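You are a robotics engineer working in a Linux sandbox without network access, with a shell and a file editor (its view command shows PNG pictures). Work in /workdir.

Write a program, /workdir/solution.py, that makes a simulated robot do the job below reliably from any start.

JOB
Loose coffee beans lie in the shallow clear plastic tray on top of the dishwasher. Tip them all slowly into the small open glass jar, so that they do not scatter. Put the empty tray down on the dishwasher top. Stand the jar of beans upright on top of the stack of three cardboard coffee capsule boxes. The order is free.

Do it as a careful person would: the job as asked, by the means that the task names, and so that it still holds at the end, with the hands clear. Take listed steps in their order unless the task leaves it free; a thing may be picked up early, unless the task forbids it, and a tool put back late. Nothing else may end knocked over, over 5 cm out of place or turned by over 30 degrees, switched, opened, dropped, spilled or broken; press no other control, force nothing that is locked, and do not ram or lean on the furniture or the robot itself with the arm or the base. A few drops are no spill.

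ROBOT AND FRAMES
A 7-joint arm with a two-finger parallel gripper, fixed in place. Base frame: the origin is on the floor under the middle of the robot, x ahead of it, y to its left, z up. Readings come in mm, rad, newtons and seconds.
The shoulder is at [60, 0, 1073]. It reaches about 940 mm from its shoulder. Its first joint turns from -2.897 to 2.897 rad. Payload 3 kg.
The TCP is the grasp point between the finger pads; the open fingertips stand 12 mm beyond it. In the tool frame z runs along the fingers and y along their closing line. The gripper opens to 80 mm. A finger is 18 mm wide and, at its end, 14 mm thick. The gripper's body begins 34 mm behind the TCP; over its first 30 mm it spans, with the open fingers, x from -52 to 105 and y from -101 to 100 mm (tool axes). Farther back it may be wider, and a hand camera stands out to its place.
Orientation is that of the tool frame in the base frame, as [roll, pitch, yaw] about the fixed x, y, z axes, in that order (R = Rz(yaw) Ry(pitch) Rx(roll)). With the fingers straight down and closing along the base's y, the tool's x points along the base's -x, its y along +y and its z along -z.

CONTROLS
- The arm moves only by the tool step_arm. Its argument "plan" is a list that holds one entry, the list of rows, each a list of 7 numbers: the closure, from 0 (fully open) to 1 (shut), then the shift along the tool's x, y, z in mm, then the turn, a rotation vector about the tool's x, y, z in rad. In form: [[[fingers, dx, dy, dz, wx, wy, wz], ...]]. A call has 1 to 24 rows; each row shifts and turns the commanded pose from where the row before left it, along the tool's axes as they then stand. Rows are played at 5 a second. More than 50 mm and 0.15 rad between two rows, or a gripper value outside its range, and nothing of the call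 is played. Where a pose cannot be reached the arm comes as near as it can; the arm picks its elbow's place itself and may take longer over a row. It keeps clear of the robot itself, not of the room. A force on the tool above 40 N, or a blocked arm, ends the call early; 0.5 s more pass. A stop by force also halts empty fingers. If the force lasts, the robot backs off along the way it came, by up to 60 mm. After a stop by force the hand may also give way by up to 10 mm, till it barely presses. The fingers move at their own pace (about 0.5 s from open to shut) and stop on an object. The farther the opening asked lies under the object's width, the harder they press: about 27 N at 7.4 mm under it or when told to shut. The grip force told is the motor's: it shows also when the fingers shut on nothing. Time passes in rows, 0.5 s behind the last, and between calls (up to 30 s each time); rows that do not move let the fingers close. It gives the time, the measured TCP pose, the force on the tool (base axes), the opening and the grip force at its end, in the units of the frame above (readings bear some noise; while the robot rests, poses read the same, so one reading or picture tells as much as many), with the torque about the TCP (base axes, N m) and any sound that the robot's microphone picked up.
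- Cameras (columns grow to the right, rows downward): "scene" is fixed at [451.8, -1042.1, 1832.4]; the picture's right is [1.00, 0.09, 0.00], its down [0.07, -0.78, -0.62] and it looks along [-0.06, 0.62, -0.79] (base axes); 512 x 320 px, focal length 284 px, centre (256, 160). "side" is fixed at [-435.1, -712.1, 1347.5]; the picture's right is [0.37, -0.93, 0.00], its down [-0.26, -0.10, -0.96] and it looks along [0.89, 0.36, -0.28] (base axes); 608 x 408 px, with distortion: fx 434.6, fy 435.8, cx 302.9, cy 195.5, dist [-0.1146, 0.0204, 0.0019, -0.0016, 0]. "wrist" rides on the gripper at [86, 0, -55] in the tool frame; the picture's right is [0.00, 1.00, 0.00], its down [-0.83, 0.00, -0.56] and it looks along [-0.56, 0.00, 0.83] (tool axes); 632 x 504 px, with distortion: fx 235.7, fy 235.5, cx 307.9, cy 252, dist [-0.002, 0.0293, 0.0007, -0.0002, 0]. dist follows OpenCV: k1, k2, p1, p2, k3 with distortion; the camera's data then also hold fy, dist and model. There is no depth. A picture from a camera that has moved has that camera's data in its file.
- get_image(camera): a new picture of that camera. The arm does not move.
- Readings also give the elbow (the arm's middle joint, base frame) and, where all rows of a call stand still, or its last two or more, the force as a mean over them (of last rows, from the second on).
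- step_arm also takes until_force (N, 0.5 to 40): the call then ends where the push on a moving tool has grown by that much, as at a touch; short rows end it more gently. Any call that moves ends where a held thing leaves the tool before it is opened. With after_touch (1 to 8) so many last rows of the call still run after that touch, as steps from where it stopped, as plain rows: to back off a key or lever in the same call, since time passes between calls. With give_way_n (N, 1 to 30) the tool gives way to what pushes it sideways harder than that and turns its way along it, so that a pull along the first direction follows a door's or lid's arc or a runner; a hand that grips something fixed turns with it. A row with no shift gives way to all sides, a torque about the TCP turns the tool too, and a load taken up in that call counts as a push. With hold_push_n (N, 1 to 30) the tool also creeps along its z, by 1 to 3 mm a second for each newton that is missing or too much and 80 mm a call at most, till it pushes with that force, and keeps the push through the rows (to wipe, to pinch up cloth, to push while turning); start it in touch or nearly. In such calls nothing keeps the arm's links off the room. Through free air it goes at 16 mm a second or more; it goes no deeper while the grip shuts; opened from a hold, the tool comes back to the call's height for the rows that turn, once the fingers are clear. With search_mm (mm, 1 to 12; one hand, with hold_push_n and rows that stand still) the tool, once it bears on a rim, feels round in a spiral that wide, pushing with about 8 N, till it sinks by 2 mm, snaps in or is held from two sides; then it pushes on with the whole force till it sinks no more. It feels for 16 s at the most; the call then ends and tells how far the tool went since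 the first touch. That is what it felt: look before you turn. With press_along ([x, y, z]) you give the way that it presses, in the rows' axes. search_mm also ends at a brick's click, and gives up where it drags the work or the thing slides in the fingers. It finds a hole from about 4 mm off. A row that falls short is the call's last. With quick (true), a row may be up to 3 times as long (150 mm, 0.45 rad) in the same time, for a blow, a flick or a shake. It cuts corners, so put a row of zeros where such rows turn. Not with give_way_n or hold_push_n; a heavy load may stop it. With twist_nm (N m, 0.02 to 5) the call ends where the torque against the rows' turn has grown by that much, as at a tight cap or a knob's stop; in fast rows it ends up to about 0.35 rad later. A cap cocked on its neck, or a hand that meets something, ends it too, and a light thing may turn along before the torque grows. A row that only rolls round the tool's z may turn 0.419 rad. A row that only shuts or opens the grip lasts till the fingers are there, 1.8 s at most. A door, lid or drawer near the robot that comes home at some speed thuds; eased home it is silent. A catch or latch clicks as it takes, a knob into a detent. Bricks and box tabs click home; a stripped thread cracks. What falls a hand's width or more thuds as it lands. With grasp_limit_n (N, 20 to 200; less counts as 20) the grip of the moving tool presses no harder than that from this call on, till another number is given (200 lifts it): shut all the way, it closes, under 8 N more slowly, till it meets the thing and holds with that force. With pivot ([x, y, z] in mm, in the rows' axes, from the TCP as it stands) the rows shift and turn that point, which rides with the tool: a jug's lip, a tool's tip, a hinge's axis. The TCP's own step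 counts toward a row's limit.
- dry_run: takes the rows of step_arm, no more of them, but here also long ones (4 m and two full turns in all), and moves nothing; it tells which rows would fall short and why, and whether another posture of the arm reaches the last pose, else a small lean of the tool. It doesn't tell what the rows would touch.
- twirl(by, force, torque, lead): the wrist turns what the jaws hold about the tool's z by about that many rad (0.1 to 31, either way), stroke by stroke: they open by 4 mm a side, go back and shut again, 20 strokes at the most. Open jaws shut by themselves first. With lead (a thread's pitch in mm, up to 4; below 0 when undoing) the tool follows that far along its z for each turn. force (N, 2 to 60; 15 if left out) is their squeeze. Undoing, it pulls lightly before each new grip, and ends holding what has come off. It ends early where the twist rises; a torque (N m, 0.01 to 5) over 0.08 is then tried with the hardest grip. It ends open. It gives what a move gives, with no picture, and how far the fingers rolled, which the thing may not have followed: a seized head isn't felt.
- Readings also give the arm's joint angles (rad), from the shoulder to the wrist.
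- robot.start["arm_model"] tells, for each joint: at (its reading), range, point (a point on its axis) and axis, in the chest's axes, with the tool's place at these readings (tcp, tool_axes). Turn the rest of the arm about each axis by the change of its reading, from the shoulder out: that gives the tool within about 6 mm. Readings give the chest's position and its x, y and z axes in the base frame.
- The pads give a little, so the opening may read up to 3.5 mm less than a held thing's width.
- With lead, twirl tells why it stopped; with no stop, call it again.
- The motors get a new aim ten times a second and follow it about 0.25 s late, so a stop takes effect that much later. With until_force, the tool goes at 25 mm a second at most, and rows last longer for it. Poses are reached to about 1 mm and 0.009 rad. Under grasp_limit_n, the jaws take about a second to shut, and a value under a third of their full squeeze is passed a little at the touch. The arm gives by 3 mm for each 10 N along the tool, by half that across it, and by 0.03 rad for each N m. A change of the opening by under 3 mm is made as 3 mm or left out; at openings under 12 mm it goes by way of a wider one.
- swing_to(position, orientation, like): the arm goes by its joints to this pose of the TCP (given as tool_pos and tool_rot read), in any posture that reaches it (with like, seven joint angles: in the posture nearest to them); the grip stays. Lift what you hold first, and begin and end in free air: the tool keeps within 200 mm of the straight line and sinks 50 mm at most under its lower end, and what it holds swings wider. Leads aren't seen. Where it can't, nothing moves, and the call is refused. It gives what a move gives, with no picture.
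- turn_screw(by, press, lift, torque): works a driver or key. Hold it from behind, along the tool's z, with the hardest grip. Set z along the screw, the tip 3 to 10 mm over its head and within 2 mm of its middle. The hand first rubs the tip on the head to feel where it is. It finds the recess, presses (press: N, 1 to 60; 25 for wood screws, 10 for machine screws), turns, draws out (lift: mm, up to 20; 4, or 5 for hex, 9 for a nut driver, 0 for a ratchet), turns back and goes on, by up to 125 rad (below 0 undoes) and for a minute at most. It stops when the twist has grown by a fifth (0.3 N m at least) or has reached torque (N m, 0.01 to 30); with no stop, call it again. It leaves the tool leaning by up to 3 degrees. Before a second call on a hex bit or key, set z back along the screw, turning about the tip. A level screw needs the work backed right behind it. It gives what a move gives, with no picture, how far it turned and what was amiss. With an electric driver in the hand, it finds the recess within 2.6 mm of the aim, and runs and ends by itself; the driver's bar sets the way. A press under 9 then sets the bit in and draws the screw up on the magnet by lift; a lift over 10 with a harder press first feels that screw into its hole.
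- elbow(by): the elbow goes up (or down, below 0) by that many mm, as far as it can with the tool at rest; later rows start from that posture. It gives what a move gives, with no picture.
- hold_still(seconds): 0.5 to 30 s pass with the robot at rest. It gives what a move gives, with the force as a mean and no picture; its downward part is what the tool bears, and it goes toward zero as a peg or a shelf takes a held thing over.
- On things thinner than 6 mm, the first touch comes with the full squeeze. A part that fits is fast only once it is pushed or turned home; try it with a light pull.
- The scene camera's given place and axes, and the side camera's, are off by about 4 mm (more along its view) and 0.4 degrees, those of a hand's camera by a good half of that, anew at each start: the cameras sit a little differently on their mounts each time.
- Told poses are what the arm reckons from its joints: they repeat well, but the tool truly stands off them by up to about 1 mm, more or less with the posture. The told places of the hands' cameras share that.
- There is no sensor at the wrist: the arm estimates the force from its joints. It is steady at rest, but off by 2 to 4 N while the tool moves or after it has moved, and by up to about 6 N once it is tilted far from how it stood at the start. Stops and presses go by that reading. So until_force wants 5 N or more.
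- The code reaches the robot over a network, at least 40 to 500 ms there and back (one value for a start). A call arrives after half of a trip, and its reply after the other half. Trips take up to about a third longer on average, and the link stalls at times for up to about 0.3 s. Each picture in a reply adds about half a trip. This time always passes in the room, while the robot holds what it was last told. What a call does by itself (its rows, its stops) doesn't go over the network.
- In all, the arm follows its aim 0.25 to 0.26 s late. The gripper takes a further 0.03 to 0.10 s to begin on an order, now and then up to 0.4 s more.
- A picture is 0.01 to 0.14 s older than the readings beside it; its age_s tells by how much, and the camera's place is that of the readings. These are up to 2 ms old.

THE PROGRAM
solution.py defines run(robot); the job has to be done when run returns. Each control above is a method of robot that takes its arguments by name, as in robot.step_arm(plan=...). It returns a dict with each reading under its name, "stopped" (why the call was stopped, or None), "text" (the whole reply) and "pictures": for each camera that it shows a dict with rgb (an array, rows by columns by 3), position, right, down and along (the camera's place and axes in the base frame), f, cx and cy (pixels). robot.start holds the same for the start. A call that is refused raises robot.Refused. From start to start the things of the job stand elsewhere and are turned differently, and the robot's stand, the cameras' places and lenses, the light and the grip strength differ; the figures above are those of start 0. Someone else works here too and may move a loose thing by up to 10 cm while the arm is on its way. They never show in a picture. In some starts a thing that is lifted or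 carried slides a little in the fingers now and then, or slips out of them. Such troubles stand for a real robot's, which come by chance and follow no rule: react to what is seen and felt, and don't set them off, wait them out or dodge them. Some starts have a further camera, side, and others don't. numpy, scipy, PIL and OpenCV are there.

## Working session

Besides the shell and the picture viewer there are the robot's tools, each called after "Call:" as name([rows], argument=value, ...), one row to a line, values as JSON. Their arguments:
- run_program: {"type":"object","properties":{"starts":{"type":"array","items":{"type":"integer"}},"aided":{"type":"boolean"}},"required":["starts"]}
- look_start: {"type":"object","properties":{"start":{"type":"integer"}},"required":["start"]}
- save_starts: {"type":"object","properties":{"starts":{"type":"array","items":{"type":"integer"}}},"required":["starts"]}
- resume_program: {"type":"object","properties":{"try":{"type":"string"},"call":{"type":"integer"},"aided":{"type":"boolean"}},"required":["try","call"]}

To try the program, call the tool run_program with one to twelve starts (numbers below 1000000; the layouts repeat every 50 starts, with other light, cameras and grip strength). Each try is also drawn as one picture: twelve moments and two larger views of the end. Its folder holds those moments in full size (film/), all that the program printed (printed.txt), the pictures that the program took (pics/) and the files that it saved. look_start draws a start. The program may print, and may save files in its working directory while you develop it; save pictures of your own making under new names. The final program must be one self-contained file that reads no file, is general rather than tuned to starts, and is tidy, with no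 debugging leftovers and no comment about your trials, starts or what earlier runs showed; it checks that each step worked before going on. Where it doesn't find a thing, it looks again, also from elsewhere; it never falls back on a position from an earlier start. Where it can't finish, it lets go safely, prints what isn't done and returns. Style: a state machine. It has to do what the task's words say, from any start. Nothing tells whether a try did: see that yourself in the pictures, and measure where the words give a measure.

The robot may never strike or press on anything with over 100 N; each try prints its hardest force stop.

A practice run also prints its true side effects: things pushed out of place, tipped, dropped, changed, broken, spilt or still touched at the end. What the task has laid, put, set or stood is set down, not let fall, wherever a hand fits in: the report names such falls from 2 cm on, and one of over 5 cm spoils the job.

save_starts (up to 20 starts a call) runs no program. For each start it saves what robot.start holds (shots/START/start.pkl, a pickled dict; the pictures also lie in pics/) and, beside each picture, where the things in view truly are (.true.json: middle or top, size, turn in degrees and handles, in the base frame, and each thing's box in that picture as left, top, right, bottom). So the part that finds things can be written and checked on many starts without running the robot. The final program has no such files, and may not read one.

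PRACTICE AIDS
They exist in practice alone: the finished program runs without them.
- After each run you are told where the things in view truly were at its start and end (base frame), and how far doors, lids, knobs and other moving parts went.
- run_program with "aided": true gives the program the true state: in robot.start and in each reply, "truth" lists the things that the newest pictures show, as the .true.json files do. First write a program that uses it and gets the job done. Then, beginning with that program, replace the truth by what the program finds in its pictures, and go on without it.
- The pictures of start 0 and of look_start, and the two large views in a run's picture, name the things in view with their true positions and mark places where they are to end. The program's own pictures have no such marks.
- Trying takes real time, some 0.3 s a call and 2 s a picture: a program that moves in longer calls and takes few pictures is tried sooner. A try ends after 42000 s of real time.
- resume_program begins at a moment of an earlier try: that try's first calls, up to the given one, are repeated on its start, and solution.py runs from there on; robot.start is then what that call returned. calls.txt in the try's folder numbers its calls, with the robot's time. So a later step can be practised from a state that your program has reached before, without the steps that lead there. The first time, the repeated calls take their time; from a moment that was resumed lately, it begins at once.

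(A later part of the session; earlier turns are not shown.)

```bash
cd /workdir && cat build.sh && wc -l src/* && cat src/a_head.py src/b_kin.py src/e_see.py
```

```text
#!/bin/bash
# build.sh final | log | help
cd /workdir; cat src/a_head.py src/b_kin.py src/e_see.py src/c_arm.py src/d_plan.py src/f_job.py > solution.py
[ "$1" = log ] && { cat dev_hook.py; echo "HELP=False"; } >> solution.py
[ "$1" = help ] && { cat dev_hook.py; echo "HELP=True"; } >> solution.py
[ -n "$2" ] && echo "$2" >> solution.py
python3 -c "import solution" && wc -l solution.py
  113 src/a_head.py
  168 src/b_kin.py
   64 src/c_arm.py
  169 src/d_plan.py
  307 src/e_see.py
  296 src/f_job.py
 1117 total
"""Tip the coffee beans from the tray into the jar, put the tray down, stand the jar on the box stack.

Lengths are in mm and angles in rad, in the base frame unless a name says otherwise.
A pose is a 4 x 4 matrix. The job itself is the state machine in class Job.
"""
import cv2
import numpy as np
from scipy import ndimage, optimize
from scipy.spatial.transform import Rotation

DEG = np.pi / 180
UP = np.array([0.0, 0.0, 1.0])

# The things of the job.
TOP_Z = 850.0                       # height of the dishwasher top
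TOP_DEPTH, TOP_WIDTH = 620.0, 600.0
TRAY_H = 61.0
TRAY_RIM = (80.0, 44.5, 24.0)       # half length, half width, corner radius
TRAY_MOUTH = (75.0, 40.0, 19.0)
TRAY_FLOOR = (68.0, 33.0, 14.0)
TRAY_TAPER = 7 * DEG
JAR_H, JAR_R, JAR_MOUTH_R = 70.0, 30.0, 26.0
BOX_DEPTH, BOX_WIDTH, STACK_H = 125.0, 94.0, 267.0

# The hand camera in the tool frame: its place, and its line of sight clear of the fingers.
EYE = np.array([86.0, 0.0, -55.0])
SIGHT = np.array([-0.342, 0.0, 0.940])


# ---------------------------------------------------------------- geometry

def turn(axis, angle):
    """Pose that turns about an axis through the origin."""
    if isinstance(axis, str):
        axis = np.eye(3)["xyz".index(axis)]
    pose = np.eye(4)
    pose[:3, :3] = cv2.Rodrigues(np.asarray(axis, float) * angle)[0]
    return pose


def shift(x, y=None, z=None):
    pose = np.eye(4)
    pose[:3, 3] = x if y is None else (x, y, z)
    return pose


def inverse(pose):
    return np.linalg.inv(pose)


def apply(pose, points):
    return np.asarray(points, float) @ pose[:3, :3].T + pose[:3, 3]


def flat(x, y, yaw=0.0, z=TOP_Z):
    """Pose of a thing that stands upright at x, y."""
    return shift(x, y, z) @ turn("z", yaw)


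def heading(pose):
    return np.arctan2(pose[1, 0], pose[0, 0])


def wrap(angle):
    return (angle + np.pi) % (2 * np.pi) - np.pi


def hand(yaw, pitch=0.0, roll=0.0):
    """Tool turn with the camera side toward yaw and the fingers leaning that way by pitch."""
    return turn("z", yaw) @ turn("x", roll) @ turn("y", -pitch) @ np.diag([1.0, -1.0, -1.0, 1.0])


def rotvec(pose):
    return Rotation.from_matrix(pose[..., :3, :3]).as_rotvec()


def apart(a, b):
    """Distance and angle between two poses."""
    return np.linalg.norm(a[:3, 3] - b[:3, 3]), np.linalg.norm(rotvec(inverse(a) @ b))


def between(a, b, step, swing):
    """Poses on the straight way from a (left out) to b, at most step mm and swing rad apart."""
    w = rotvec(inverse(a) @ b)
    d = b[:3, 3] - a[:3, 3]
    n = max(1, int(np.ceil(max(np.linalg.norm(d) / step, np.linalg.norm(w) / swing))))
    return [shift(d * k / n) @ a @ turn(w, k / n) for k in range(1, n + 1)]


def outline(shape, z, spacing=4.0):
    """Points and outward normals of a rounded rectangle (half length, half width, radius)."""
    a, b, r = shape
    points, normals = [], []
    for quarter, (sx, sy) in enumerate(((1, 1), (-1, 1), (-1, -1), (1, -1))):
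        centre = np.array([sx * (a - r), sy * (b - r)])
        n = max(2, int(round(r * np.pi / 2 / spacing)))
        for t in (quarter + (np.arange(n) + 0.5) / n) * np.pi / 2:
            normals.append([np.cos(t), np.sin(t)])
            points.append(centre + r * np.array(normals[-1]))
        t = (quarter + 1) * np.pi / 2
        out, along = np.array([np.cos(t), np.sin(t)]), np.array([-np.sin(t), np.cos(t)])
        length = 2 * ((a if quarter % 2 == 0 else b) - r)
        n = int(round(length / spacing))
        for k in range(n):
            normals.append(out)
            points.append(centre + r * out + along * length * (k + 0.5) / n)
    n = len(points)
    return np.c_[points, np.full(n, z)], np.c_[normals, np.zeros(n)]


def circle(radius, z, spacing=3.0):
    return outline((radius, radius, radius), z, spacing)


# ---------------------------------------------------------------- the arm's model and the room

class Kinematics:
    """Forward and inverse kinematics for many postures at once."""

    def __init__(self, start):
        model = start["arm_model"]
        chest = shift(start["chest position"])
        chest[:3, :3] = np.array(start["chest axes"]).T
        self.at = np.array(model["at"])
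        self.low, self.high = np.array(model["range"]).T
        self.points = apply(chest, model["point"])
        self.axes = np.array(model["axis"]) @ chest[:3, :3].T
        self.axes /= np.linalg.norm(self.axes, axis=1, keepdims=True)
        self.tcp = apply(chest, model["tcp"])
        self.tool = Rotation.from_matrix(chest[:3, :3] @ np.array(model["tool_axes"]).T).as_matrix()
        self.cross = np.array([np.cross(np.eye(3), axis) for axis in self.axes])
        self.shoulder = self.points[0]

    def forward(self, q):
        """Tool poses, joint places and joint axes of the postures q."""
        n = len(q)
        rot, move = np.tile(np.eye(3), (n, 1, 1)), np.zeros((n, 3))
        places, axes = np.empty((n, 7, 3)), np.empty((n, 7, 3))
        for j, k in enumerate(self.cross):
            places[:, j], axes[:, j] = rot @ self.points[j] + move, rot @ self.axes[j]
            angle = (q[:, j] - self.at[j])[:, None, None]
            rot = rot @ (np.eye(3) + np.sin(angle) * k + (1 - np.cos(angle)) * (k @ k))
            move = places[:, j] - rot @ self.points[j]
        poses = np.tile(np.eye(4), (n, 1, 1))
        poses[:, :3, :3], poses[:, :3, 3] = rot @ self.tool, rot @ self.tcp + move
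        return poses, places, axes

    def solve(self, goals, q, rounds):
        """Postures near q that reach the goals; also how far each misses, and its joint places."""
        middle, half = (self.low + self.high) / 2, (self.high - self.low) / 2
        scale = 300.0
        for k in range(rounds + 1):
            poses, places, axes = self.forward(q)
            spin = goals[:, :3, :3] @ poses[:, :3, :3].transpose(0, 2, 1)
            error = np.c_[(goals[:, :3, 3] - poses[:, :3, 3]) / scale, rotvec(spin)]
            miss = np.linalg.norm(error, axis=1)
            if k == rounds:
                return q, miss * scale, places
            error *= np.minimum(1, 0.5 / (miss + 1e-9))[:, None]
            lever = np.cross(axes, poses[:, None, :3, 3] - places) / scale
            jac_t = np.concatenate([lever, axes], axis=2)
            jac = jac_t.transpose(0, 2, 1)
            ease = -0.4 * ((q - middle) / half) ** 7
            ease[:, 2] -= 0.1 * q[:, 2]
            if k == rounds - 1:
                ease[:] = 0
            rest = error[..., None] - jac @ ease[..., None]
            q = q + ease + (jac_t @ np.linalg.solve(jac @ jac_t + 1e-3 * np.eye(6), rest))[..., 0]
            q = np.clip(q, self.low, self.high)

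    def seed(self, goals):
        """An elbow-up posture that faces each goal, to start solving from."""
        wrist = goals[:, :3, 3] - 150 * goals[:, :3, 2] - self.shoulder
        q = np.tile([0.0, 0.0, 0.0, 1.9, 0.0, 1.2, 0.0], (len(goals), 1))
        q[:, 0] = np.arctan2(wrist[:, 1], wrist[:, 0])
        spin = self.forward(q)[0][:, :3, :3].transpose(0, 2, 1) @ goals[:, :3, :3]
        roll = np.arctan2(spin[:, 1, 0] - spin[:, 0, 1], spin[:, 0, 0] + spin[:, 1, 1])
        middle = (self.low[6] + self.high[6]) / 2
        q[:, 6] = middle + wrap(roll - middle)
        return np.clip(q, self.low, self.high)

    def slack(self, q):
        """How far (rad) each posture is from a joint's stop or from a stretched elbow."""
        return np.minimum(np.minimum(q - self.low, self.high - q).min(axis=1), q[:, 3] - 0.55)


# Balls (x, y, z, radius) that cover the hand, its camera and the flange, in the tool frame.
HAND_BALLS = np.array(
    [[0, y, z, 30] for y in (-76, -38, 0, 38, 76) for z in (-62, -82)]
    + [[-30, y, -62, 25] for y in (-72, 72)]
    + [[90, 0, -62, 26], [60, 0, -92, 22], [0, 0, -130, 48], [0, 0, -180, 52], [0, 0, -235, 52]], float)
OPEN_HAND_BALLS = np.r_[HAND_BALLS, [[0, y, z, 15] for y in (-50, 50) for z in (0, -25)]]
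TRAY_BALLS = np.array([[x, y, z, 20] for x in (-62, -21, 21, 62) for y in (-27, 27) for z in (18, 45)], float)
JAR_BALLS = np.array([[0, 0, 25, 32], [0, 0, 45, 32]], float)

# Blocks (depth from, to, left from, to, height from, to) in the frame of the dishwasher top,
# whose origin is the middle of its front edge.
FURNITURE = np.array([
    [0, 640, -300, 1500, -900, 0],        # dishwasher and sink counter
    [240, 580, -62, 62, 0, 258],          # coffee machine
    [275, 455, -285, -105, 0, 270],       # kettle
    [262, 345, -150, -70, 0, 250],        # its handle
    [603, 700, -1500, 1500, -900, 1500],  # wall with its picture and sockets
    [350, 600, 720, 810, 0, 300],         # tap
], float)
STACK_SPOT = np.array([523.0, 223.0, STACK_H])


def block_gap(balls, blocks):
    """Least gap between each set of balls (n, m, 4) and the blocks (pose, half size)."""
    gap = np.full(len(balls), np.inf)
    for pose, half in blocks:
        out = np.abs(apply(inverse(pose), balls[..., :3])) - half
        reach = np.linalg.norm(np.maximum(out, 0), axis=-1) + np.minimum(out.max(axis=-1), 0)
        gap = np.minimum(gap, (reach - balls[..., 3]).min(axis=1))
    return gap


def tray_block(tray):
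    return tray @ shift(0, 0, TRAY_H / 2), np.array([TRAY_RIM[0], TRAY_RIM[1], TRAY_H / 2])


def jar_block(jar):
    return jar @ shift(0, 0, JAR_H / 2), np.array([JAR_R - 2, JAR_R - 2, JAR_H / 2])


def stack_block(stack):
    return stack @ shift(0, 0, -STACK_H / 2), np.array([BOX_DEPTH, BOX_WIDTH, STACK_H]) / 2


def carried(poses, balls):
    """Balls that ride with each of the poses, in the base frame."""
    centres = balls[:, :3] @ poses[:, :3, :3].transpose(0, 2, 1) + poses[:, None, :3, 3]
    return np.concatenate([centres, np.tile(balls[:, 3:], (len(poses), 1, 1))], axis=2)


class Room:
    """Where the furniture stands, and how well the arm can move between it."""

    def __init__(self, kinematics, top):
        self.kin = kinematics
        self.top = top
        self.stack = top @ shift(STACK_SPOT)
        low, high = FURNITURE[:, 0::2], FURNITURE[:, 1::2]
        self.counter, *self.appliances = [(top @ shift((a + b) / 2), (b - a) / 2) for a, b in zip(low, high)]

    def spot(self, depth, left, yaw=0.0):
        return self.top @ shift(depth, left, 0) @ turn("z", yaw)

    def inside(self, poses):
        """How far within the front and side edges of the dishwasher top the poses lie."""
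        local = apply(inverse(self.top), poses[..., :3, 3])
        return np.minimum(local[..., 0], TOP_WIDTH / 2 - np.abs(local[..., 1]))

    def ease(self, paths, q=None, things=(), balls=HAND_BALLS):
        """Follow tool paths (n, m, 4, 4) from the posture q, or from a fresh one.

        Gives each path's least margin (0: at a limit or in touch, 1: ample) and its postures.
        """
        paths = np.asarray(paths)
        blocks = [self.counter, *self.appliances, stack_block(self.stack), *things]
        q = self.kin.seed(paths[:, 0]) if q is None else np.broadcast_to(q, (len(paths), 7))
        share = np.linspace(0, 1, 6)[None, :, None]
        margins, postures = [], []
        for k, poses in enumerate(paths.transpose(1, 0, 2, 3)):
            q, miss, places = self.kin.solve(poses, q, 6 if k else 25)
            forearm = places[:, None, 3] * (1 - share) + places[:, None, 4] * share
            forearm = np.concatenate([forearm, np.full((len(q), 6, 1), 68.0)], axis=2)
            hand_balls = carried(poses, balls)
            gap = block_gap(np.concatenate([hand_balls, forearm], axis=1), blocks)
            own = np.linalg.norm(hand_balls[..., :2] - self.kin.shoulder[:2], axis=2) - hand_balls[..., 3]
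            margins += [self.kin.slack(q) / 0.25, gap / 25, (own.min(axis=1) - 120) / 40, 3 - miss]
            postures.append(q)
        return np.min(margins, axis=0), np.stack(postures, axis=1)

    def load_ease(self, paths, balls, things=()):
        """Least margin of a carried thing along its own paths (n, m, 4, 4)."""
        paths = np.asarray(paths)
        gap = block_gap(carried(paths.reshape(-1, 4, 4), balls), [*self.appliances, *things])
        return gap.reshape(len(paths), -1).min(axis=1) / 15



# ---------------------------------------------------------------- pictures

class Picture:
    """A camera's picture that can be read at points of the room. Hidden points read as NaN."""

    def __init__(self, data, offset=(0, 0, 0)):
        self.pose = shift(np.add(data["position"], offset))
        self.pose[:3, :3] = np.array([data["right"], data["down"], data["along"]]).T
        self.focus = np.array([data["f"], data.get("fy", data["f"])])
        self.centre = np.array([data["cx"], data["cy"]]) - 0.5
        self.distortion = data.get("dist", np.zeros(5))
        self.colour = np.log(cv2.GaussianBlur(data["rgb"].astype(np.float32), (0, 0), 0.7) + 8)
        self.light = self.colour.mean(axis=2)
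        self.warmth = self.colour[..., 0] - self.colour[..., 2]

    def project(self, points):
        local = apply(inverse(self.pose), points)
        depth = np.maximum(local[..., 2], 1e-3)
        x, y = np.clip(local[..., 0] / depth, -3, 3), np.clip(local[..., 1] / depth, -3, 3)
        k1, k2, p1, p2, k3 = self.distortion
        r2 = x * x + y * y
        near = np.minimum(r2, 2.5)
        gain = 1 + near * (k1 + near * (k2 + near * k3))
        pixels = np.stack([x * gain + 2 * p1 * x * y + p2 * (r2 + 2 * x * x),
                           y * gain + p1 * (r2 + 2 * y * y) + 2 * p2 * x * y], axis=-1)
        return np.where(local[..., 2:] > 1, pixels * self.focus + self.centre, -1e3)

    def read(self, points, image="light"):
        """An image of this picture, or one of its own by name, at an array (n, m, 3) of points."""
        image = getattr(self, image) if isinstance(image, str) else image
        return cv2.remap(image, self.project(points).astype(np.float32), None, cv2.INTER_LINEAR,
                         borderValue=(np.nan,) * 4)

    def hide(self, pose, low, high):
        """Blank out what a box, given by two corners in the frame pose, covers."""
        steps = [np.linspace(a, b, 5) for a, b in zip(low, high)]
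        points = apply(pose, np.stack(np.meshgrid(*steps), axis=-1).reshape(-1, 3))
        pixels = self.project(points[apply(inverse(self.pose), points)[:, 2] > 5])
        if len(pixels):
            mask = np.zeros(self.light.shape, np.uint8)
            cv2.fillConvexPoly(mask, cv2.convexHull(np.round(pixels).astype(np.int32)), 1)
            self.light[mask > 0] = self.warmth[mask > 0] = self.colour[mask > 0] = np.nan

    def hide_hand(self, tool, gap):
        self.hide(tool, (-30, -100, -60), (21, 100, -34))
        for side in (1, -1):
            for z, deep, inner, outer in ((-7, 13, -1, 15.5), (-18, -7, 8, 22), (-29, -18, 11, 27), (-36, -27, 5, 28)):
                self.hide(tool, (-11, side * (gap / 2 + inner), z), (11, side * (gap / 2 + outer), deep))


class Contour:
    """A curve on a thing, and how it shows.

    rate takes the brightness on the curve, inside and outside of it, and before and behind along it.
    With facing 1 or -1 it shows only on the side toward the camera, or only on the far side.
    """

    def __init__(self, curve, width, rate, weight=1.0, facing=0, image="light"):
        self.points, self.normals = curve
        self.width, self.rate, self.weight, self.facing, self.image = width, rate, weight, facing, image
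        self.share = weight / 2 if facing else weight

    def stencil(self, normals):
        across, along = self.width * normals, self.width * np.cross(UP, normals)
        return 0 * across, -across, across, -along, along

    def shows(self, picture, points, normals):
        return self.facing * ((picture.pose[:3, 3] - points) * normals).sum(axis=-1) >= 0

    def ratings(self, picture, poses):
        """How well each point shows (up to 1), with the thing at each of the poses."""
        turns = poses[:, :3, :3].transpose(0, 2, 1)
        points = self.points @ turns + poses[:, None, :3, 3]
        rating = self.rate(*(picture.read(points + step @ turns, self.image) for step in self.stencil(self.normals)))
        return rating * self.shows(picture, points, self.normals @ turns)


def segment(a, b, normal, spacing):
    n = max(2, int(np.linalg.norm(np.subtract(b, a)) / spacing))
    return np.linspace(a, b, n), np.tile(normal, (n, 1)).astype(float)


def joined(*curves):
    return tuple(np.concatenate(parts) for parts in zip(*curves))


def brighter_inside(middle, inner, outer, before, behind):
    return np.tanh((inner - outer) / 0.6)


def bright_line(middle, inner, outer, before, behind):
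    return np.tanh((before + middle + behind - 1.5 * (inner + outer)) / 3 / 0.025)


def glassy_line(middle, inner, outer, before, behind):
    across, along = np.abs(middle - (inner + outer) / 2), np.abs(middle - (before + behind) / 2)
    return np.tanh((across - along) / 0.03)


def dark_line(middle, inner, outer, before, behind):
    return np.tanh((1.5 * (inner + outer) - before - middle - behind) / 3 / 0.03)


def any_edge(middle, inner, outer, before, behind):
    return np.tanh((np.abs(inner - outer) - np.abs(before - behind)) / 0.1)


def darker_inside(middle, inner, outer, before, behind):
    return np.tanh((outer - inner) / 0.08)


def match(pictures, contours, poses):
    """The mean rating of the contours for each of the poses; what is hidden counts as nothing."""
    total = sum(c.weight * np.nan_to_num(c.ratings(p, poses)).mean(axis=1) for c in contours for p in pictures)
    return total / len(pictures) / sum(c.share for c in contours)


def nudged(pose, steps):
    """The pose moved along and turned about its own axes by each row (x, y, z, wx, wy, wz) of steps."""
    moves = np.tile(np.eye(4), (len(steps), 1, 1))
    moves[:, :3, 3], moves[:, :3, :3] = steps[:, :3], Rotation.from_rotvec(steps[:, 3:]).as_matrix()
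    return pose @ moves


def climb(score, pose, reach, first=9, rounds=5):
    """The best-scoring pose within reach (x, y, z, wx, wy, wz) of pose, and its score."""
    reach, count = np.array(reach, float), first
    for _ in range(rounds):
        axes = [np.linspace(-r, r, count) if r else [0.0] for r in reach]
        poses = nudged(pose, np.stack(np.meshgrid(*axes), axis=-1).reshape(-1, 6))
        scores = np.concatenate([score(part) for part in np.array_split(poses, 1 + len(poses) // 2000)])
        pose, reach, count = poses[np.argmax(scores)], reach * 2 / (count - 1), 5
    return pose, scores.max()


class Chart:
    """A level grid of points over a patch (depth from, to, left from, to) of the frame."""

    def __init__(self, frame, patch, cell):
        self.frame, self.cell = frame, cell
        u, v = np.meshgrid(np.arange(*patch[:2], cell), np.arange(*patch[2:], cell), indexing="ij")
        self.local = np.stack([u, v, 0 * u], axis=-1)

    def points(self, z):
        return apply(self.frame, self.local + [0, 0, z])

    def gather(self, layers, offsets):
        """For each cell, the sum over the layers of the value that lies at the layer's offset from it."""
        cells = np.round(offsets[:, :2] / self.cell).astype(int)
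        rows, columns = self.local.shape[:2]
        total = np.zeros((rows, columns), np.float32)
        for layer, (i, j) in zip(layers, cells):
            total[max(0, -i):rows - max(0, i), max(0, -j):columns - max(0, j)] += (
                layer[max(0, i):rows + min(0, i), max(0, j):columns + min(0, j)])
        return total

    def scores(self, pictures, contours, yaws):
        """How well level contours show with their thing at each cell, for each of the yaws."""
        normals = np.array([turn("z", k * 15 * DEG)[:3, 0] for k in range(24)])
        scores = np.zeros((len(yaws), *self.local.shape[:2]), np.float32)
        for contour in contours:
            points = self.points(contour.points[0, 2])
            layers = np.zeros((24, *points.shape[:2]), np.float32)
            for picture in pictures:
                plane = picture.read(points, contour.image)
                for layer, normal in zip(layers, normals):
                    rating = contour.rate(*(self.moved(plane, step) for step in contour.stencil(normal)))
                    layer += np.nan_to_num(rating) * contour.shows(picture, points, self.frame[:3, :3] @ normal)
            for score, yaw in zip(scores, yaws):
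                ways = (np.arctan2(contour.normals[:, 1], contour.normals[:, 0]) + yaw) / (15 * DEG)
                facing = [layers[k] for k in np.round(ways).astype(int) % 24]
                score += self.gather(facing, apply(turn("z", yaw), contour.points)) * contour.weight / len(facing)
        return scores / len(pictures) / sum(c.share for c in contours)

    def moved(self, plane, step):
        move = np.float32([[1, 0, -step[1] / self.cell], [0, 1, -step[0] / self.cell]])
        return cv2.warpAffine(plane, move, plane.shape[::-1], borderValue=np.nan)

    def peaks(self, scores, yaws, count, apart_by):
        """Poses at the highest scores (yaws, rows, columns) that lie apart from each other."""
        best, which = scores.max(axis=0), scores.argmax(axis=0)
        poses = []
        for _ in range(count):
            cell = np.unravel_index(np.argmax(best), best.shape)
            poses.append(self.frame @ shift(self.local[cell]) @ turn("z", yaws[which[cell]]))
            best[np.linalg.norm(self.local - self.local[cell], axis=-1) < apart_by] = -np.inf
        return poses


# ---------------------------------------------------------------- finding things

# Where the dark pads meet the white fingers of the open hand, in the tool frame.
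PAD_EDGES = [Contour(joined(segment((8.7, side * 50.0, 11), (8.7, side * 50.0, -5), (0, -side, 0), 1.2),
                            segment((7.5, side * 48.8, -6.2), (-7.5, side * 48.8, -6.2), (0, -side, 0), 1.2)),
                     0.7, brighter_inside) for side in (1, -1)]
TOP_EDGES = [Contour(joined(segment((-3, -295, 0), (-3, 295, 0), (-1, 0, 0), 10),
                            segment((5, 300, 0), (400, 300, 0), (0, 1, 0), 10),
                            segment((5, -300, 0), (260, -300, 0), (0, -1, 0), 10)), width, brighter_inside)
             for width in (9.0, 3.0)]


def camera_offset(data, tool):
    """How far the hand camera truly sits from its told place (tool axes), judged by the open fingers."""
    picture = Picture(data)
    seen, score = climb(lambda poses: match([picture], PAD_EDGES, poses), tool, (8, 8, 8, 0, 0, 0), first=21)
    return apply(inverse(seen), tool[:3, 3]) if score > 0.5 else np.zeros(3)


def tints(picture):
    """Images of how green, how like cardboard, how white and how black each pixel is."""
    red, green, blue = picture.colour.transpose(2, 0, 1)
    light = picture.light - np.nanmedian(picture.light)
    warm = red - blue - np.nanmedian((red - blue)[light > 0.3])
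    return dict(green=np.clip(np.minimum(green - red - 0.12, 2 * (green - blue)) / 0.15, 0, 1),
                card=np.clip((warm - 0.25) / 0.2, 0, 1),
                white=np.clip(light / 0.4, 0, 1) * np.clip((0.25 - warm) / 0.1, 0, 1),
                black=np.clip((-0.4 - light) / 0.4, 0, 1))


# Spots that show a tint from most sides: (tint, weight, height, depths, lefts) in the frame of the dishwasher top.
LANDMARKS = [
    ("green", 3.0, 60, (390, 430, 470), (0,)),
    ("green", 3.0, 160, (390, 430, 470), (0,)),
    ("green", 2.0, 20, (260, 300, 340), (-30, 30)),
    ("card", 1.0, 90, (490, 550), (200, 245)),
    ("card", 1.0, 220, (490, 550), (200, 245)),
    ("black", 0.7, 230, (345, 385), (-215, -175)),
    ("white", 3.0, 0, (40, 120, 200), (-260, -130, 0, 130, 260)),
    ("white", -1.5, 0, (40, 120, 200), (-360, 360)),
]


def find_top(pictures):
    """The frame of the dishwasher top, from the tints of what stands on it, then from its edges."""
    chart = Chart(shift(0, 0, TOP_Z), (-1400, 1400, -1400, 1400), 20.0)
    images = [tints(picture) for picture in pictures]
    layers, offsets = [], []
    for tint, weight, z, depths, lefts in LANDMARKS:
        layer = sum(np.nan_to_num(p.read(chart.points(z), i[tint])) for p, i in zip(pictures, images))
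        spots = [(u, v, 0) for u in depths for v in lefts]
        layers += [layer * weight / len(spots) / len(pictures)] * len(spots)
        offsets += spots
    yaws = np.arange(0, 360, 4) * DEG
    scores = np.array([chart.gather(layers, apply(turn("z", yaw), offsets)) for yaw in yaws])
    return chart.peaks(scores, yaws, 1, 0)[0], scores.max()


def fit_top(pictures, top):
    top, _ = climb(lambda poses: match(pictures, TOP_EDGES[:1], poses), top, (70, 70, 0, 0, 0, 12 * DEG), 17, 2)
    return climb(lambda poses: match(pictures, TOP_EDGES[1:], poses), top, (10, 10, 0, 0, 0, 1.5 * DEG), 9, 3)


TRAY_LINES = [Contour(outline((77.5, 42.0, 21.5), TRAY_H - 0.5), 4.5, bright_line, 1.0),
              Contour(outline(TRAY_FLOOR, 2.0), 4.0, bright_line, 0.6)]
JAR_LINES = [Contour(circle(27.0, JAR_H), 2.6, dark_line, 1.0, facing=-1),
             Contour(circle(23.7, JAR_H), 2.6, bright_line, 0.4, facing=-1),
             Contour(circle(29.0, JAR_H), 2.5, darker_inside, 0.4, facing=-1),
             Contour(circle(25.5, 0.0), 3.5, darker_inside, 0.4, facing=-1),
             Contour(circle(28.0, 61.5), 3.5, dark_line, 1.0, facing=1),
             Contour(circle(30.0, 57.0), 3.0, darker_inside, 0.8, facing=1),
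             Contour(circle(29.3, 0.0), 2.6, dark_line, 0.4, facing=1)]
BOX_TOP = outline((BOX_DEPTH / 2, BOX_WIDTH / 2, 1.0), 0.0)
BOX_LINES = [Contour(BOX_TOP, 4.0, brighter_inside, 2.0, image="warmth"), Contour(BOX_TOP, 2.0, any_edge)]


def locate(pictures, contours, chart, yaws, count=3):
    """The best places for an upright thing on the chart: [(score, pose)], best first."""
    found = []
    for pose in chart.peaks(chart.scores(pictures, contours, yaws), yaws, count, 25):
        reach = (4, 4, 0, 0, 0, 4 * DEG if len(yaws) > 1 else 0)
        pose, score = climb(lambda poses: match(pictures, contours, poses), pose, reach, 5, 4)
        found.append((score, pose))
    return sorted(found, key=lambda pair: -pair[0])


def refit(picture, contours, pose, reach, spin=0.0):
    """An upright thing's pose within reach (mm) and spin (rad) of where it was taken to be, and its score."""
    return climb(lambda poses: match([picture], contours, poses), pose, (reach, reach, 0, 0, 0, spin),
                 first=max(5, int(reach) + 1), rounds=4)


def fit_held(picture, kind, tool, grip, loose=(0, 0, 0)):
    """The pose of a thing in the fingers, and its score. It may have slid or swung between the pads."""
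    def score(tools):
        return match([picture], kind.lines, tools @ inverse(grip))

    down = -tool[2, :3] * [1, 0, 1]
    down /= max(np.linalg.norm(down), 0.3)
    near = climb(score, tool, (3, 0, 3, 0, 3 * DEG, 0), 5, 2)
    slid = climb(score, tool @ shift(18 * down), (20, 0, 20, 0, 12 * DEG, 0), 17, 2)
    seen = near[0] if near[1] > slid[1] - 0.03 else slid[0]
    for _ in range(2):
        seen, rating = climb(score, seen, (0, 2, 0, *loose), 5, 2)
        seen, rating = climb(score, seen, (1, 0, 1, 0, 1 * DEG, 0), 5, 2)
    return seen @ inverse(grip), rating


def dark_specks(picture, chart, z):
    """A mask of the chart's cells that are covered by small dark things, such as beans, at the height z."""
    plane = picture.read(chart.points(z))
    seen = np.isfinite(plane)
    plane = np.where(seen, plane, 0).astype(np.float32)
    ground = cv2.morphologyEx(plane, cv2.MORPH_CLOSE, np.ones((int(30 / chart.cell),) * 2, np.uint8))
    dark = (ground - plane > 0.65) & ndimage.binary_erosion(seen, iterations=2, border_value=1)
    return ndimage.binary_opening(dark, np.ones((int(3 / chart.cell),) * 2))
```

```bash
cd /workdir && cat src/c_arm.py src/d_plan.py
```

```text
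# ---------------------------------------------------------------- moving and looking

class Stuck(Exception):
    """A step could not be carried out."""


class Arm:
    """Moves the tool through poses given in the base frame and keeps the latest readings."""

    def __init__(self, robot):
        self.robot = robot
        self.closure = 0.0
        self.take(robot.start)
        self.camera_offset = camera_offset(robot.start["pictures"]["wrist"], self.pose)

    def take(self, reply):
        self.reply = reply
        self.pose = shift(reply["tool_pos"])
        self.pose[:3, :3] = Rotation.from_euler("xyz", reply["tool_rot"]).as_matrix()
        self.joints = np.array(reply["joint angles"])
        self.gap = reply["finger_gap"]
        return reply

    def rows(self, poses):
        rows, last = [], self.pose
        for pose in poses:
            step = inverse(last) @ pose
            rows.append([float(v) for v in (self.closure, *step[:3, 3], *rotvec(step))])
            last = pose
        return rows

    def play(self, poses, **options):
        """Go through the poses, one a row. True if the tool got to the last one."""
        poses = list(poses)
        while poses:
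            part = between(self.pose, poses.pop(0), 48, 0.145)
            room = 24 - len(part)
            part, poses = part + poses[:room], poses[room:]
            self.take(self.robot.step_arm(plan=[self.rows(part)], **options))
            distance, angle = apart(self.pose, part[-1])
            if self.reply["stopped"] or distance > 6 or angle > 0.05:
                return False
        return True

    def line(self, goal, step=35.0, swing=0.12, **options):
        return self.play(between(self.pose, goal, step, swing), **options)

    def open_to(self, gap, **options):
        self.closure = float(np.clip(1 - gap / 80, 0, 1))
        self.take(self.robot.step_arm(plan=[self.rows([self.pose] * 3)], **options))

    def look(self):
        """A picture from the hand camera, with the hand itself blanked out."""
        data = self.robot.get_image(camera="wrist")["pictures"]["wrist"]
        picture = Picture(data, self.pose[:3, :3] @ self.camera_offset)
        picture.hide_hand(self.pose, self.gap)
        return picture

    def look_round(self):
        """Pictures from the fixed cameras."""
        return [Picture(self.robot.get_image(camera=name)["pictures"][name])
                for name in self.robot.start["pictures"] if name != "wrist"]

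# ---------------------------------------------------------------- planning

AMPLE = 1.4             # a margin beyond this is no better
LOW, HIGH = 22.0, 88.0  # carrying heights: just off the top, and over the jar
OVER_STACK = 40.0       # the jar's foot passes this far over the stack
HOVER = 65.0            # the hand looks from this far over a grip
FULL_TILT = 124 * DEG


def pinch(side):
    """The tool's pose in the tray's frame: on a long wall, with the camera over the pouring (+x) end."""
    return shift(-25, side * 40.0, TRAY_H - 12) @ hand(0, 30 * DEG, -side * TRAY_TAPER)


def clasp(pitch):
    """The tool's pose in the jar's frame: as deep over the jar as the palm allows."""
    ahead = 3 + 4.6 * pitch
    height = JAR_H - (32 + ahead - JAR_MOUTH_R * np.sin(pitch)) / np.cos(pitch)
    return shift(0, 0, height) @ hand(0, pitch) @ shift(0, 0, -ahead)


def lip(side):
    """The outer tip of the pouring corner, across from the pinched wall, in the tray's frame."""
    a, b, r = TRAY_RIM
    return np.array([a - r + r * np.sqrt(0.5), -side * (b - r + r * np.sqrt(0.5)), TRAY_H])


def tipped(jar, way, side, tilt):
    """The tray's pose when tipped by tilt toward the heading way, its lip drawing up to the jar's mouth."""
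    near = np.clip((tilt / DEG - 10) / 60, 0, 1)
    height = np.interp(tilt / DEG, (0, 45, 75), (LOW + TRAY_H, JAR_H + 16, JAR_H + 3))
    return (flat(*jar[:2, 3], way, jar[2, 3]) @ shift(-62 + 54 * near, 0, height)
            @ turn("y", tilt) @ turn("z", side * 45 * DEG) @ shift(-lip(side)))


def glide(start, end, spin, z, via=None, count=10):
    """Upright poses at height z from over start to over end, turning by spin, bent through via."""
    a, b = start[:2, 3], end[:2, 3]
    pull = (a + b) / 2 if via is None else 2 * via[:2, 3] - (a + b) / 2
    return [flat(*((1 - t) ** 2 * a + 2 * t * (1 - t) * pull + t * t * b), heading(start) + spin * t, z)
            for t in np.linspace(0, 1, count)]


def spins(start, end):
    """The turns about the vertical that lead from start to end."""
    short = wrap(heading(end) - heading(start))
    return [s for s in (short, short - np.sign(short) * 2 * np.pi) if abs(s) < 4.6]


def smooth(poses, step, swing):
    return [p for a, b in zip(poses, poses[1:]) for p in between(a, b, step, swing)]


def tray_ways(room, start, end, jar):
    """Ways to carry the tray level from start to end: (poses, margin, cost), the clear ones only."""
    vias = [None] + [room.spot(u, v) for u in (60, 150) for v in (-60, 60)] + [room.spot(190, 150)]
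    ways, costs = [], []
    for spin in spins(start, end):
        for via in vias:
            for height in (LOW, HIGH):
                way = glide(start, end, spin, TOP_Z + height, via, 12)
                length = np.linalg.norm(np.diff([p[:2, 3] for p in way], axis=0), axis=1).sum()
                ways.append([start] + way + [end])
                costs.append(0.3 * (height == HIGH) + 0.04 * abs(spin) + length / 3000)
    ways = np.array(ways)
    margin = room.load_ease(ways[:, 2:-2], TRAY_BALLS, [jar_block(jar), stack_block(room.stack)])
    depth = apply(inverse(room.top), ways[:, :, :3, 3])[..., 0].min(axis=1)
    costs = np.array(costs) + np.clip(50 - depth, 0, 60) / 100
    return [(w, m, c) for w, m, c in zip(ways, margin, costs) if m > 0.4]


def ranked(room, plans, things, q=None):
    """The plans that the arm can follow, best first. Without the posture q, they begin over the thing."""
    plans = [p for p in plans if p["margin"] > 0.2]
    if not plans:
        return []
    paths = [np.concatenate([[shift(0, 0, HOVER * (q is None)) @ p["start"]], p["carry"], *p.get("tilts", ())])
             @ p["grip"] for p in plans]
    for plan, margin, postures in zip(plans, *room.ease(paths, q, things)):
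        plan["margin"] = min(plan["margin"], margin)
        plan["worth"] = min(plan["margin"], AMPLE) - plan["cost"]
        plan["posture"] = postures[0]
    return sorted((p for p in plans if p["margin"] > 0.2), key=lambda p: -p["worth"])


def pour_plans(room, jar, tray):
    """Ranked plans to take the tray, bring it to the jar and tip it."""
    ways = heading(room.top) + np.arange(-180, 180, 10) * DEG
    block = [jar_block(jar)]
    plans = []
    for side in (1, -1):
        grip = pinch(side)
        pours = np.array([[tipped(jar, way, side, t) for t in np.linspace(0, FULL_TILT, 7)] for way in ways])
        margin = np.minimum(room.ease(pours @ grip, things=block)[0],
                            room.load_ease(pours, TRAY_BALLS, [stack_block(room.stack)]))
        for start in (tray, tray @ turn("z", np.pi)):
            if room.ease([[shift(0, 0, HOVER) @ start @ grip, start @ grip]], things=block)[0][0] < 0.2:
                continue
            for k in np.argsort(-margin)[:7]:
                if margin[k] > 0.2:
                    plans += [dict(start=start, side=side, grip=grip, way=ways[k], carry=carry, tilts=[pours[k, 1:]],
                                   margin=min(clear + 0.5, margin[k] + 0.3), cost=cost)
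                              for carry, clear, cost in tray_ways(room, start, pours[k, 0], jar)]
    return ranked(room, plans, block)


def jar_ways(room, start, end):
    """Ways to carry the jar upright from start to end: (poses, cost). It stays low for as long as it can."""
    ways = []
    for spin in spins(start, end):
        cost = 0.12 * abs(spin)
        if end[2, 3] > TOP_Z + HIGH:
            for foot, extra in ((room.spot(230, 185), 0.0), (room.spot(150, 150), 0.15), (start, 0.3)):
                low = glide(start, foot, spin, TOP_Z + LOW, count=7)
                high = glide(low[-1], end, 0.0, end[2, 3] + OVER_STACK, count=5)
                ways.append(([start, *low, (low[-1] + high[0]) / 2, *high, end], cost + extra))
        else:
            for via in (None, room.spot(60, 0), room.spot(160, 0), room.spot(160, 120)):
                for height in (LOW, HIGH):
                    ways.append(([start, *glide(start, end, spin, TOP_Z + height, via), end],
                                 cost + 0.3 * (height == HIGH) + 0.1 * (via is not None)))
    return ways


def jar_plans(room, jar, goal, things):
    """Ranked plans to take the jar and stand it at goal, on the dishwasher or on the stack."""
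    starts, ends = (np.array([flat(*place[:2, 3], yaw, place[2, 3]) for yaw in np.arange(0, 360, 15) * DEG])
                    for place in (jar, goal))
    plans = []
    for pitch in np.array([0, 10, 18, 25, 32]) * DEG:
        grip = clasp(pitch)
        first, last = (room.ease(np.stack([shift(0, 0, over) @ places @ grip, places @ grip], axis=1),
                                 None, things, OPEN_HAND_BALLS)[0]
                       for places, over in ((starts, HOVER), (ends, OVER_STACK)))
        for i in np.argsort(-first)[:8]:
            for j in np.argsort(-last)[:4]:
                if min(first[i], last[j]) > 0.2:
                    plans += [dict(start=starts[i], grip=grip, carry=np.array(carry), margin=min(first[i], last[j]),
                                   cost=cost + 1.2 * pitch) for carry, cost in jar_ways(room, starts[i], ends[j])]
    if plans:
        clear = room.load_ease([p["carry"][1:-1] for p in plans], JAR_BALLS, [*things, stack_block(room.stack)])
        for plan, free in zip(plans, clear):
            plan["margin"] = min(plan["margin"], free + 0.8 * (free > 0.4))
    return ranked(room, plans, things)


def tray_rests(room, here, grip, jar, q):
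    """Ranked plans to carry the held tray from here to a free place, out of the jar's way to the stack."""
    block = [jar_block(jar)]
    lane = np.array(glide(jar, room.spot(230, 185), 0.0, TOP_Z, count=6))
    rests = np.array([room.spot(u, v, yaw * DEG) for u in (105, 130) for v in (-170, -100, -30, 50, 180)
                      for yaw in range(0, 360, 30)])
    reach = room.ease(np.stack([rests @ grip, shift(0, 0, HOVER) @ rests @ grip], axis=1), None, block)[0]
    plans = []
    for rest in rests[reach > 0.5]:
        gaps = block_gap(carried(lane, JAR_BALLS), [tray_block(rest)])
        if gaps[0] > 30 and room.load_ease([[rest]], TRAY_BALLS)[0] > 1.5:
            crowding = np.clip(100 - gaps[0], 0, 70) / 100 + np.clip(60 - gaps.min(), 0, 60) / 100
            plans += [dict(start=here, grip=grip, carry=carry, margin=clear, cost=cost + crowding)
                      for carry, clear, cost in tray_ways(room, here, rest, jar)]
    return ranked(room, sorted(plans, key=lambda p: p["cost"])[:300], block, q)


def pouring_spots(room, tray):
    """Places on the dishwasher top where the jar may stand for the pouring."""
    spots = np.array([room.spot(u, v) for u in (75, 110, 150) for v in (215, 170, 120, 60)])
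    return spots[block_gap(carried(spots, JAR_BALLS), [tray_block(tray)]) > 45]
```

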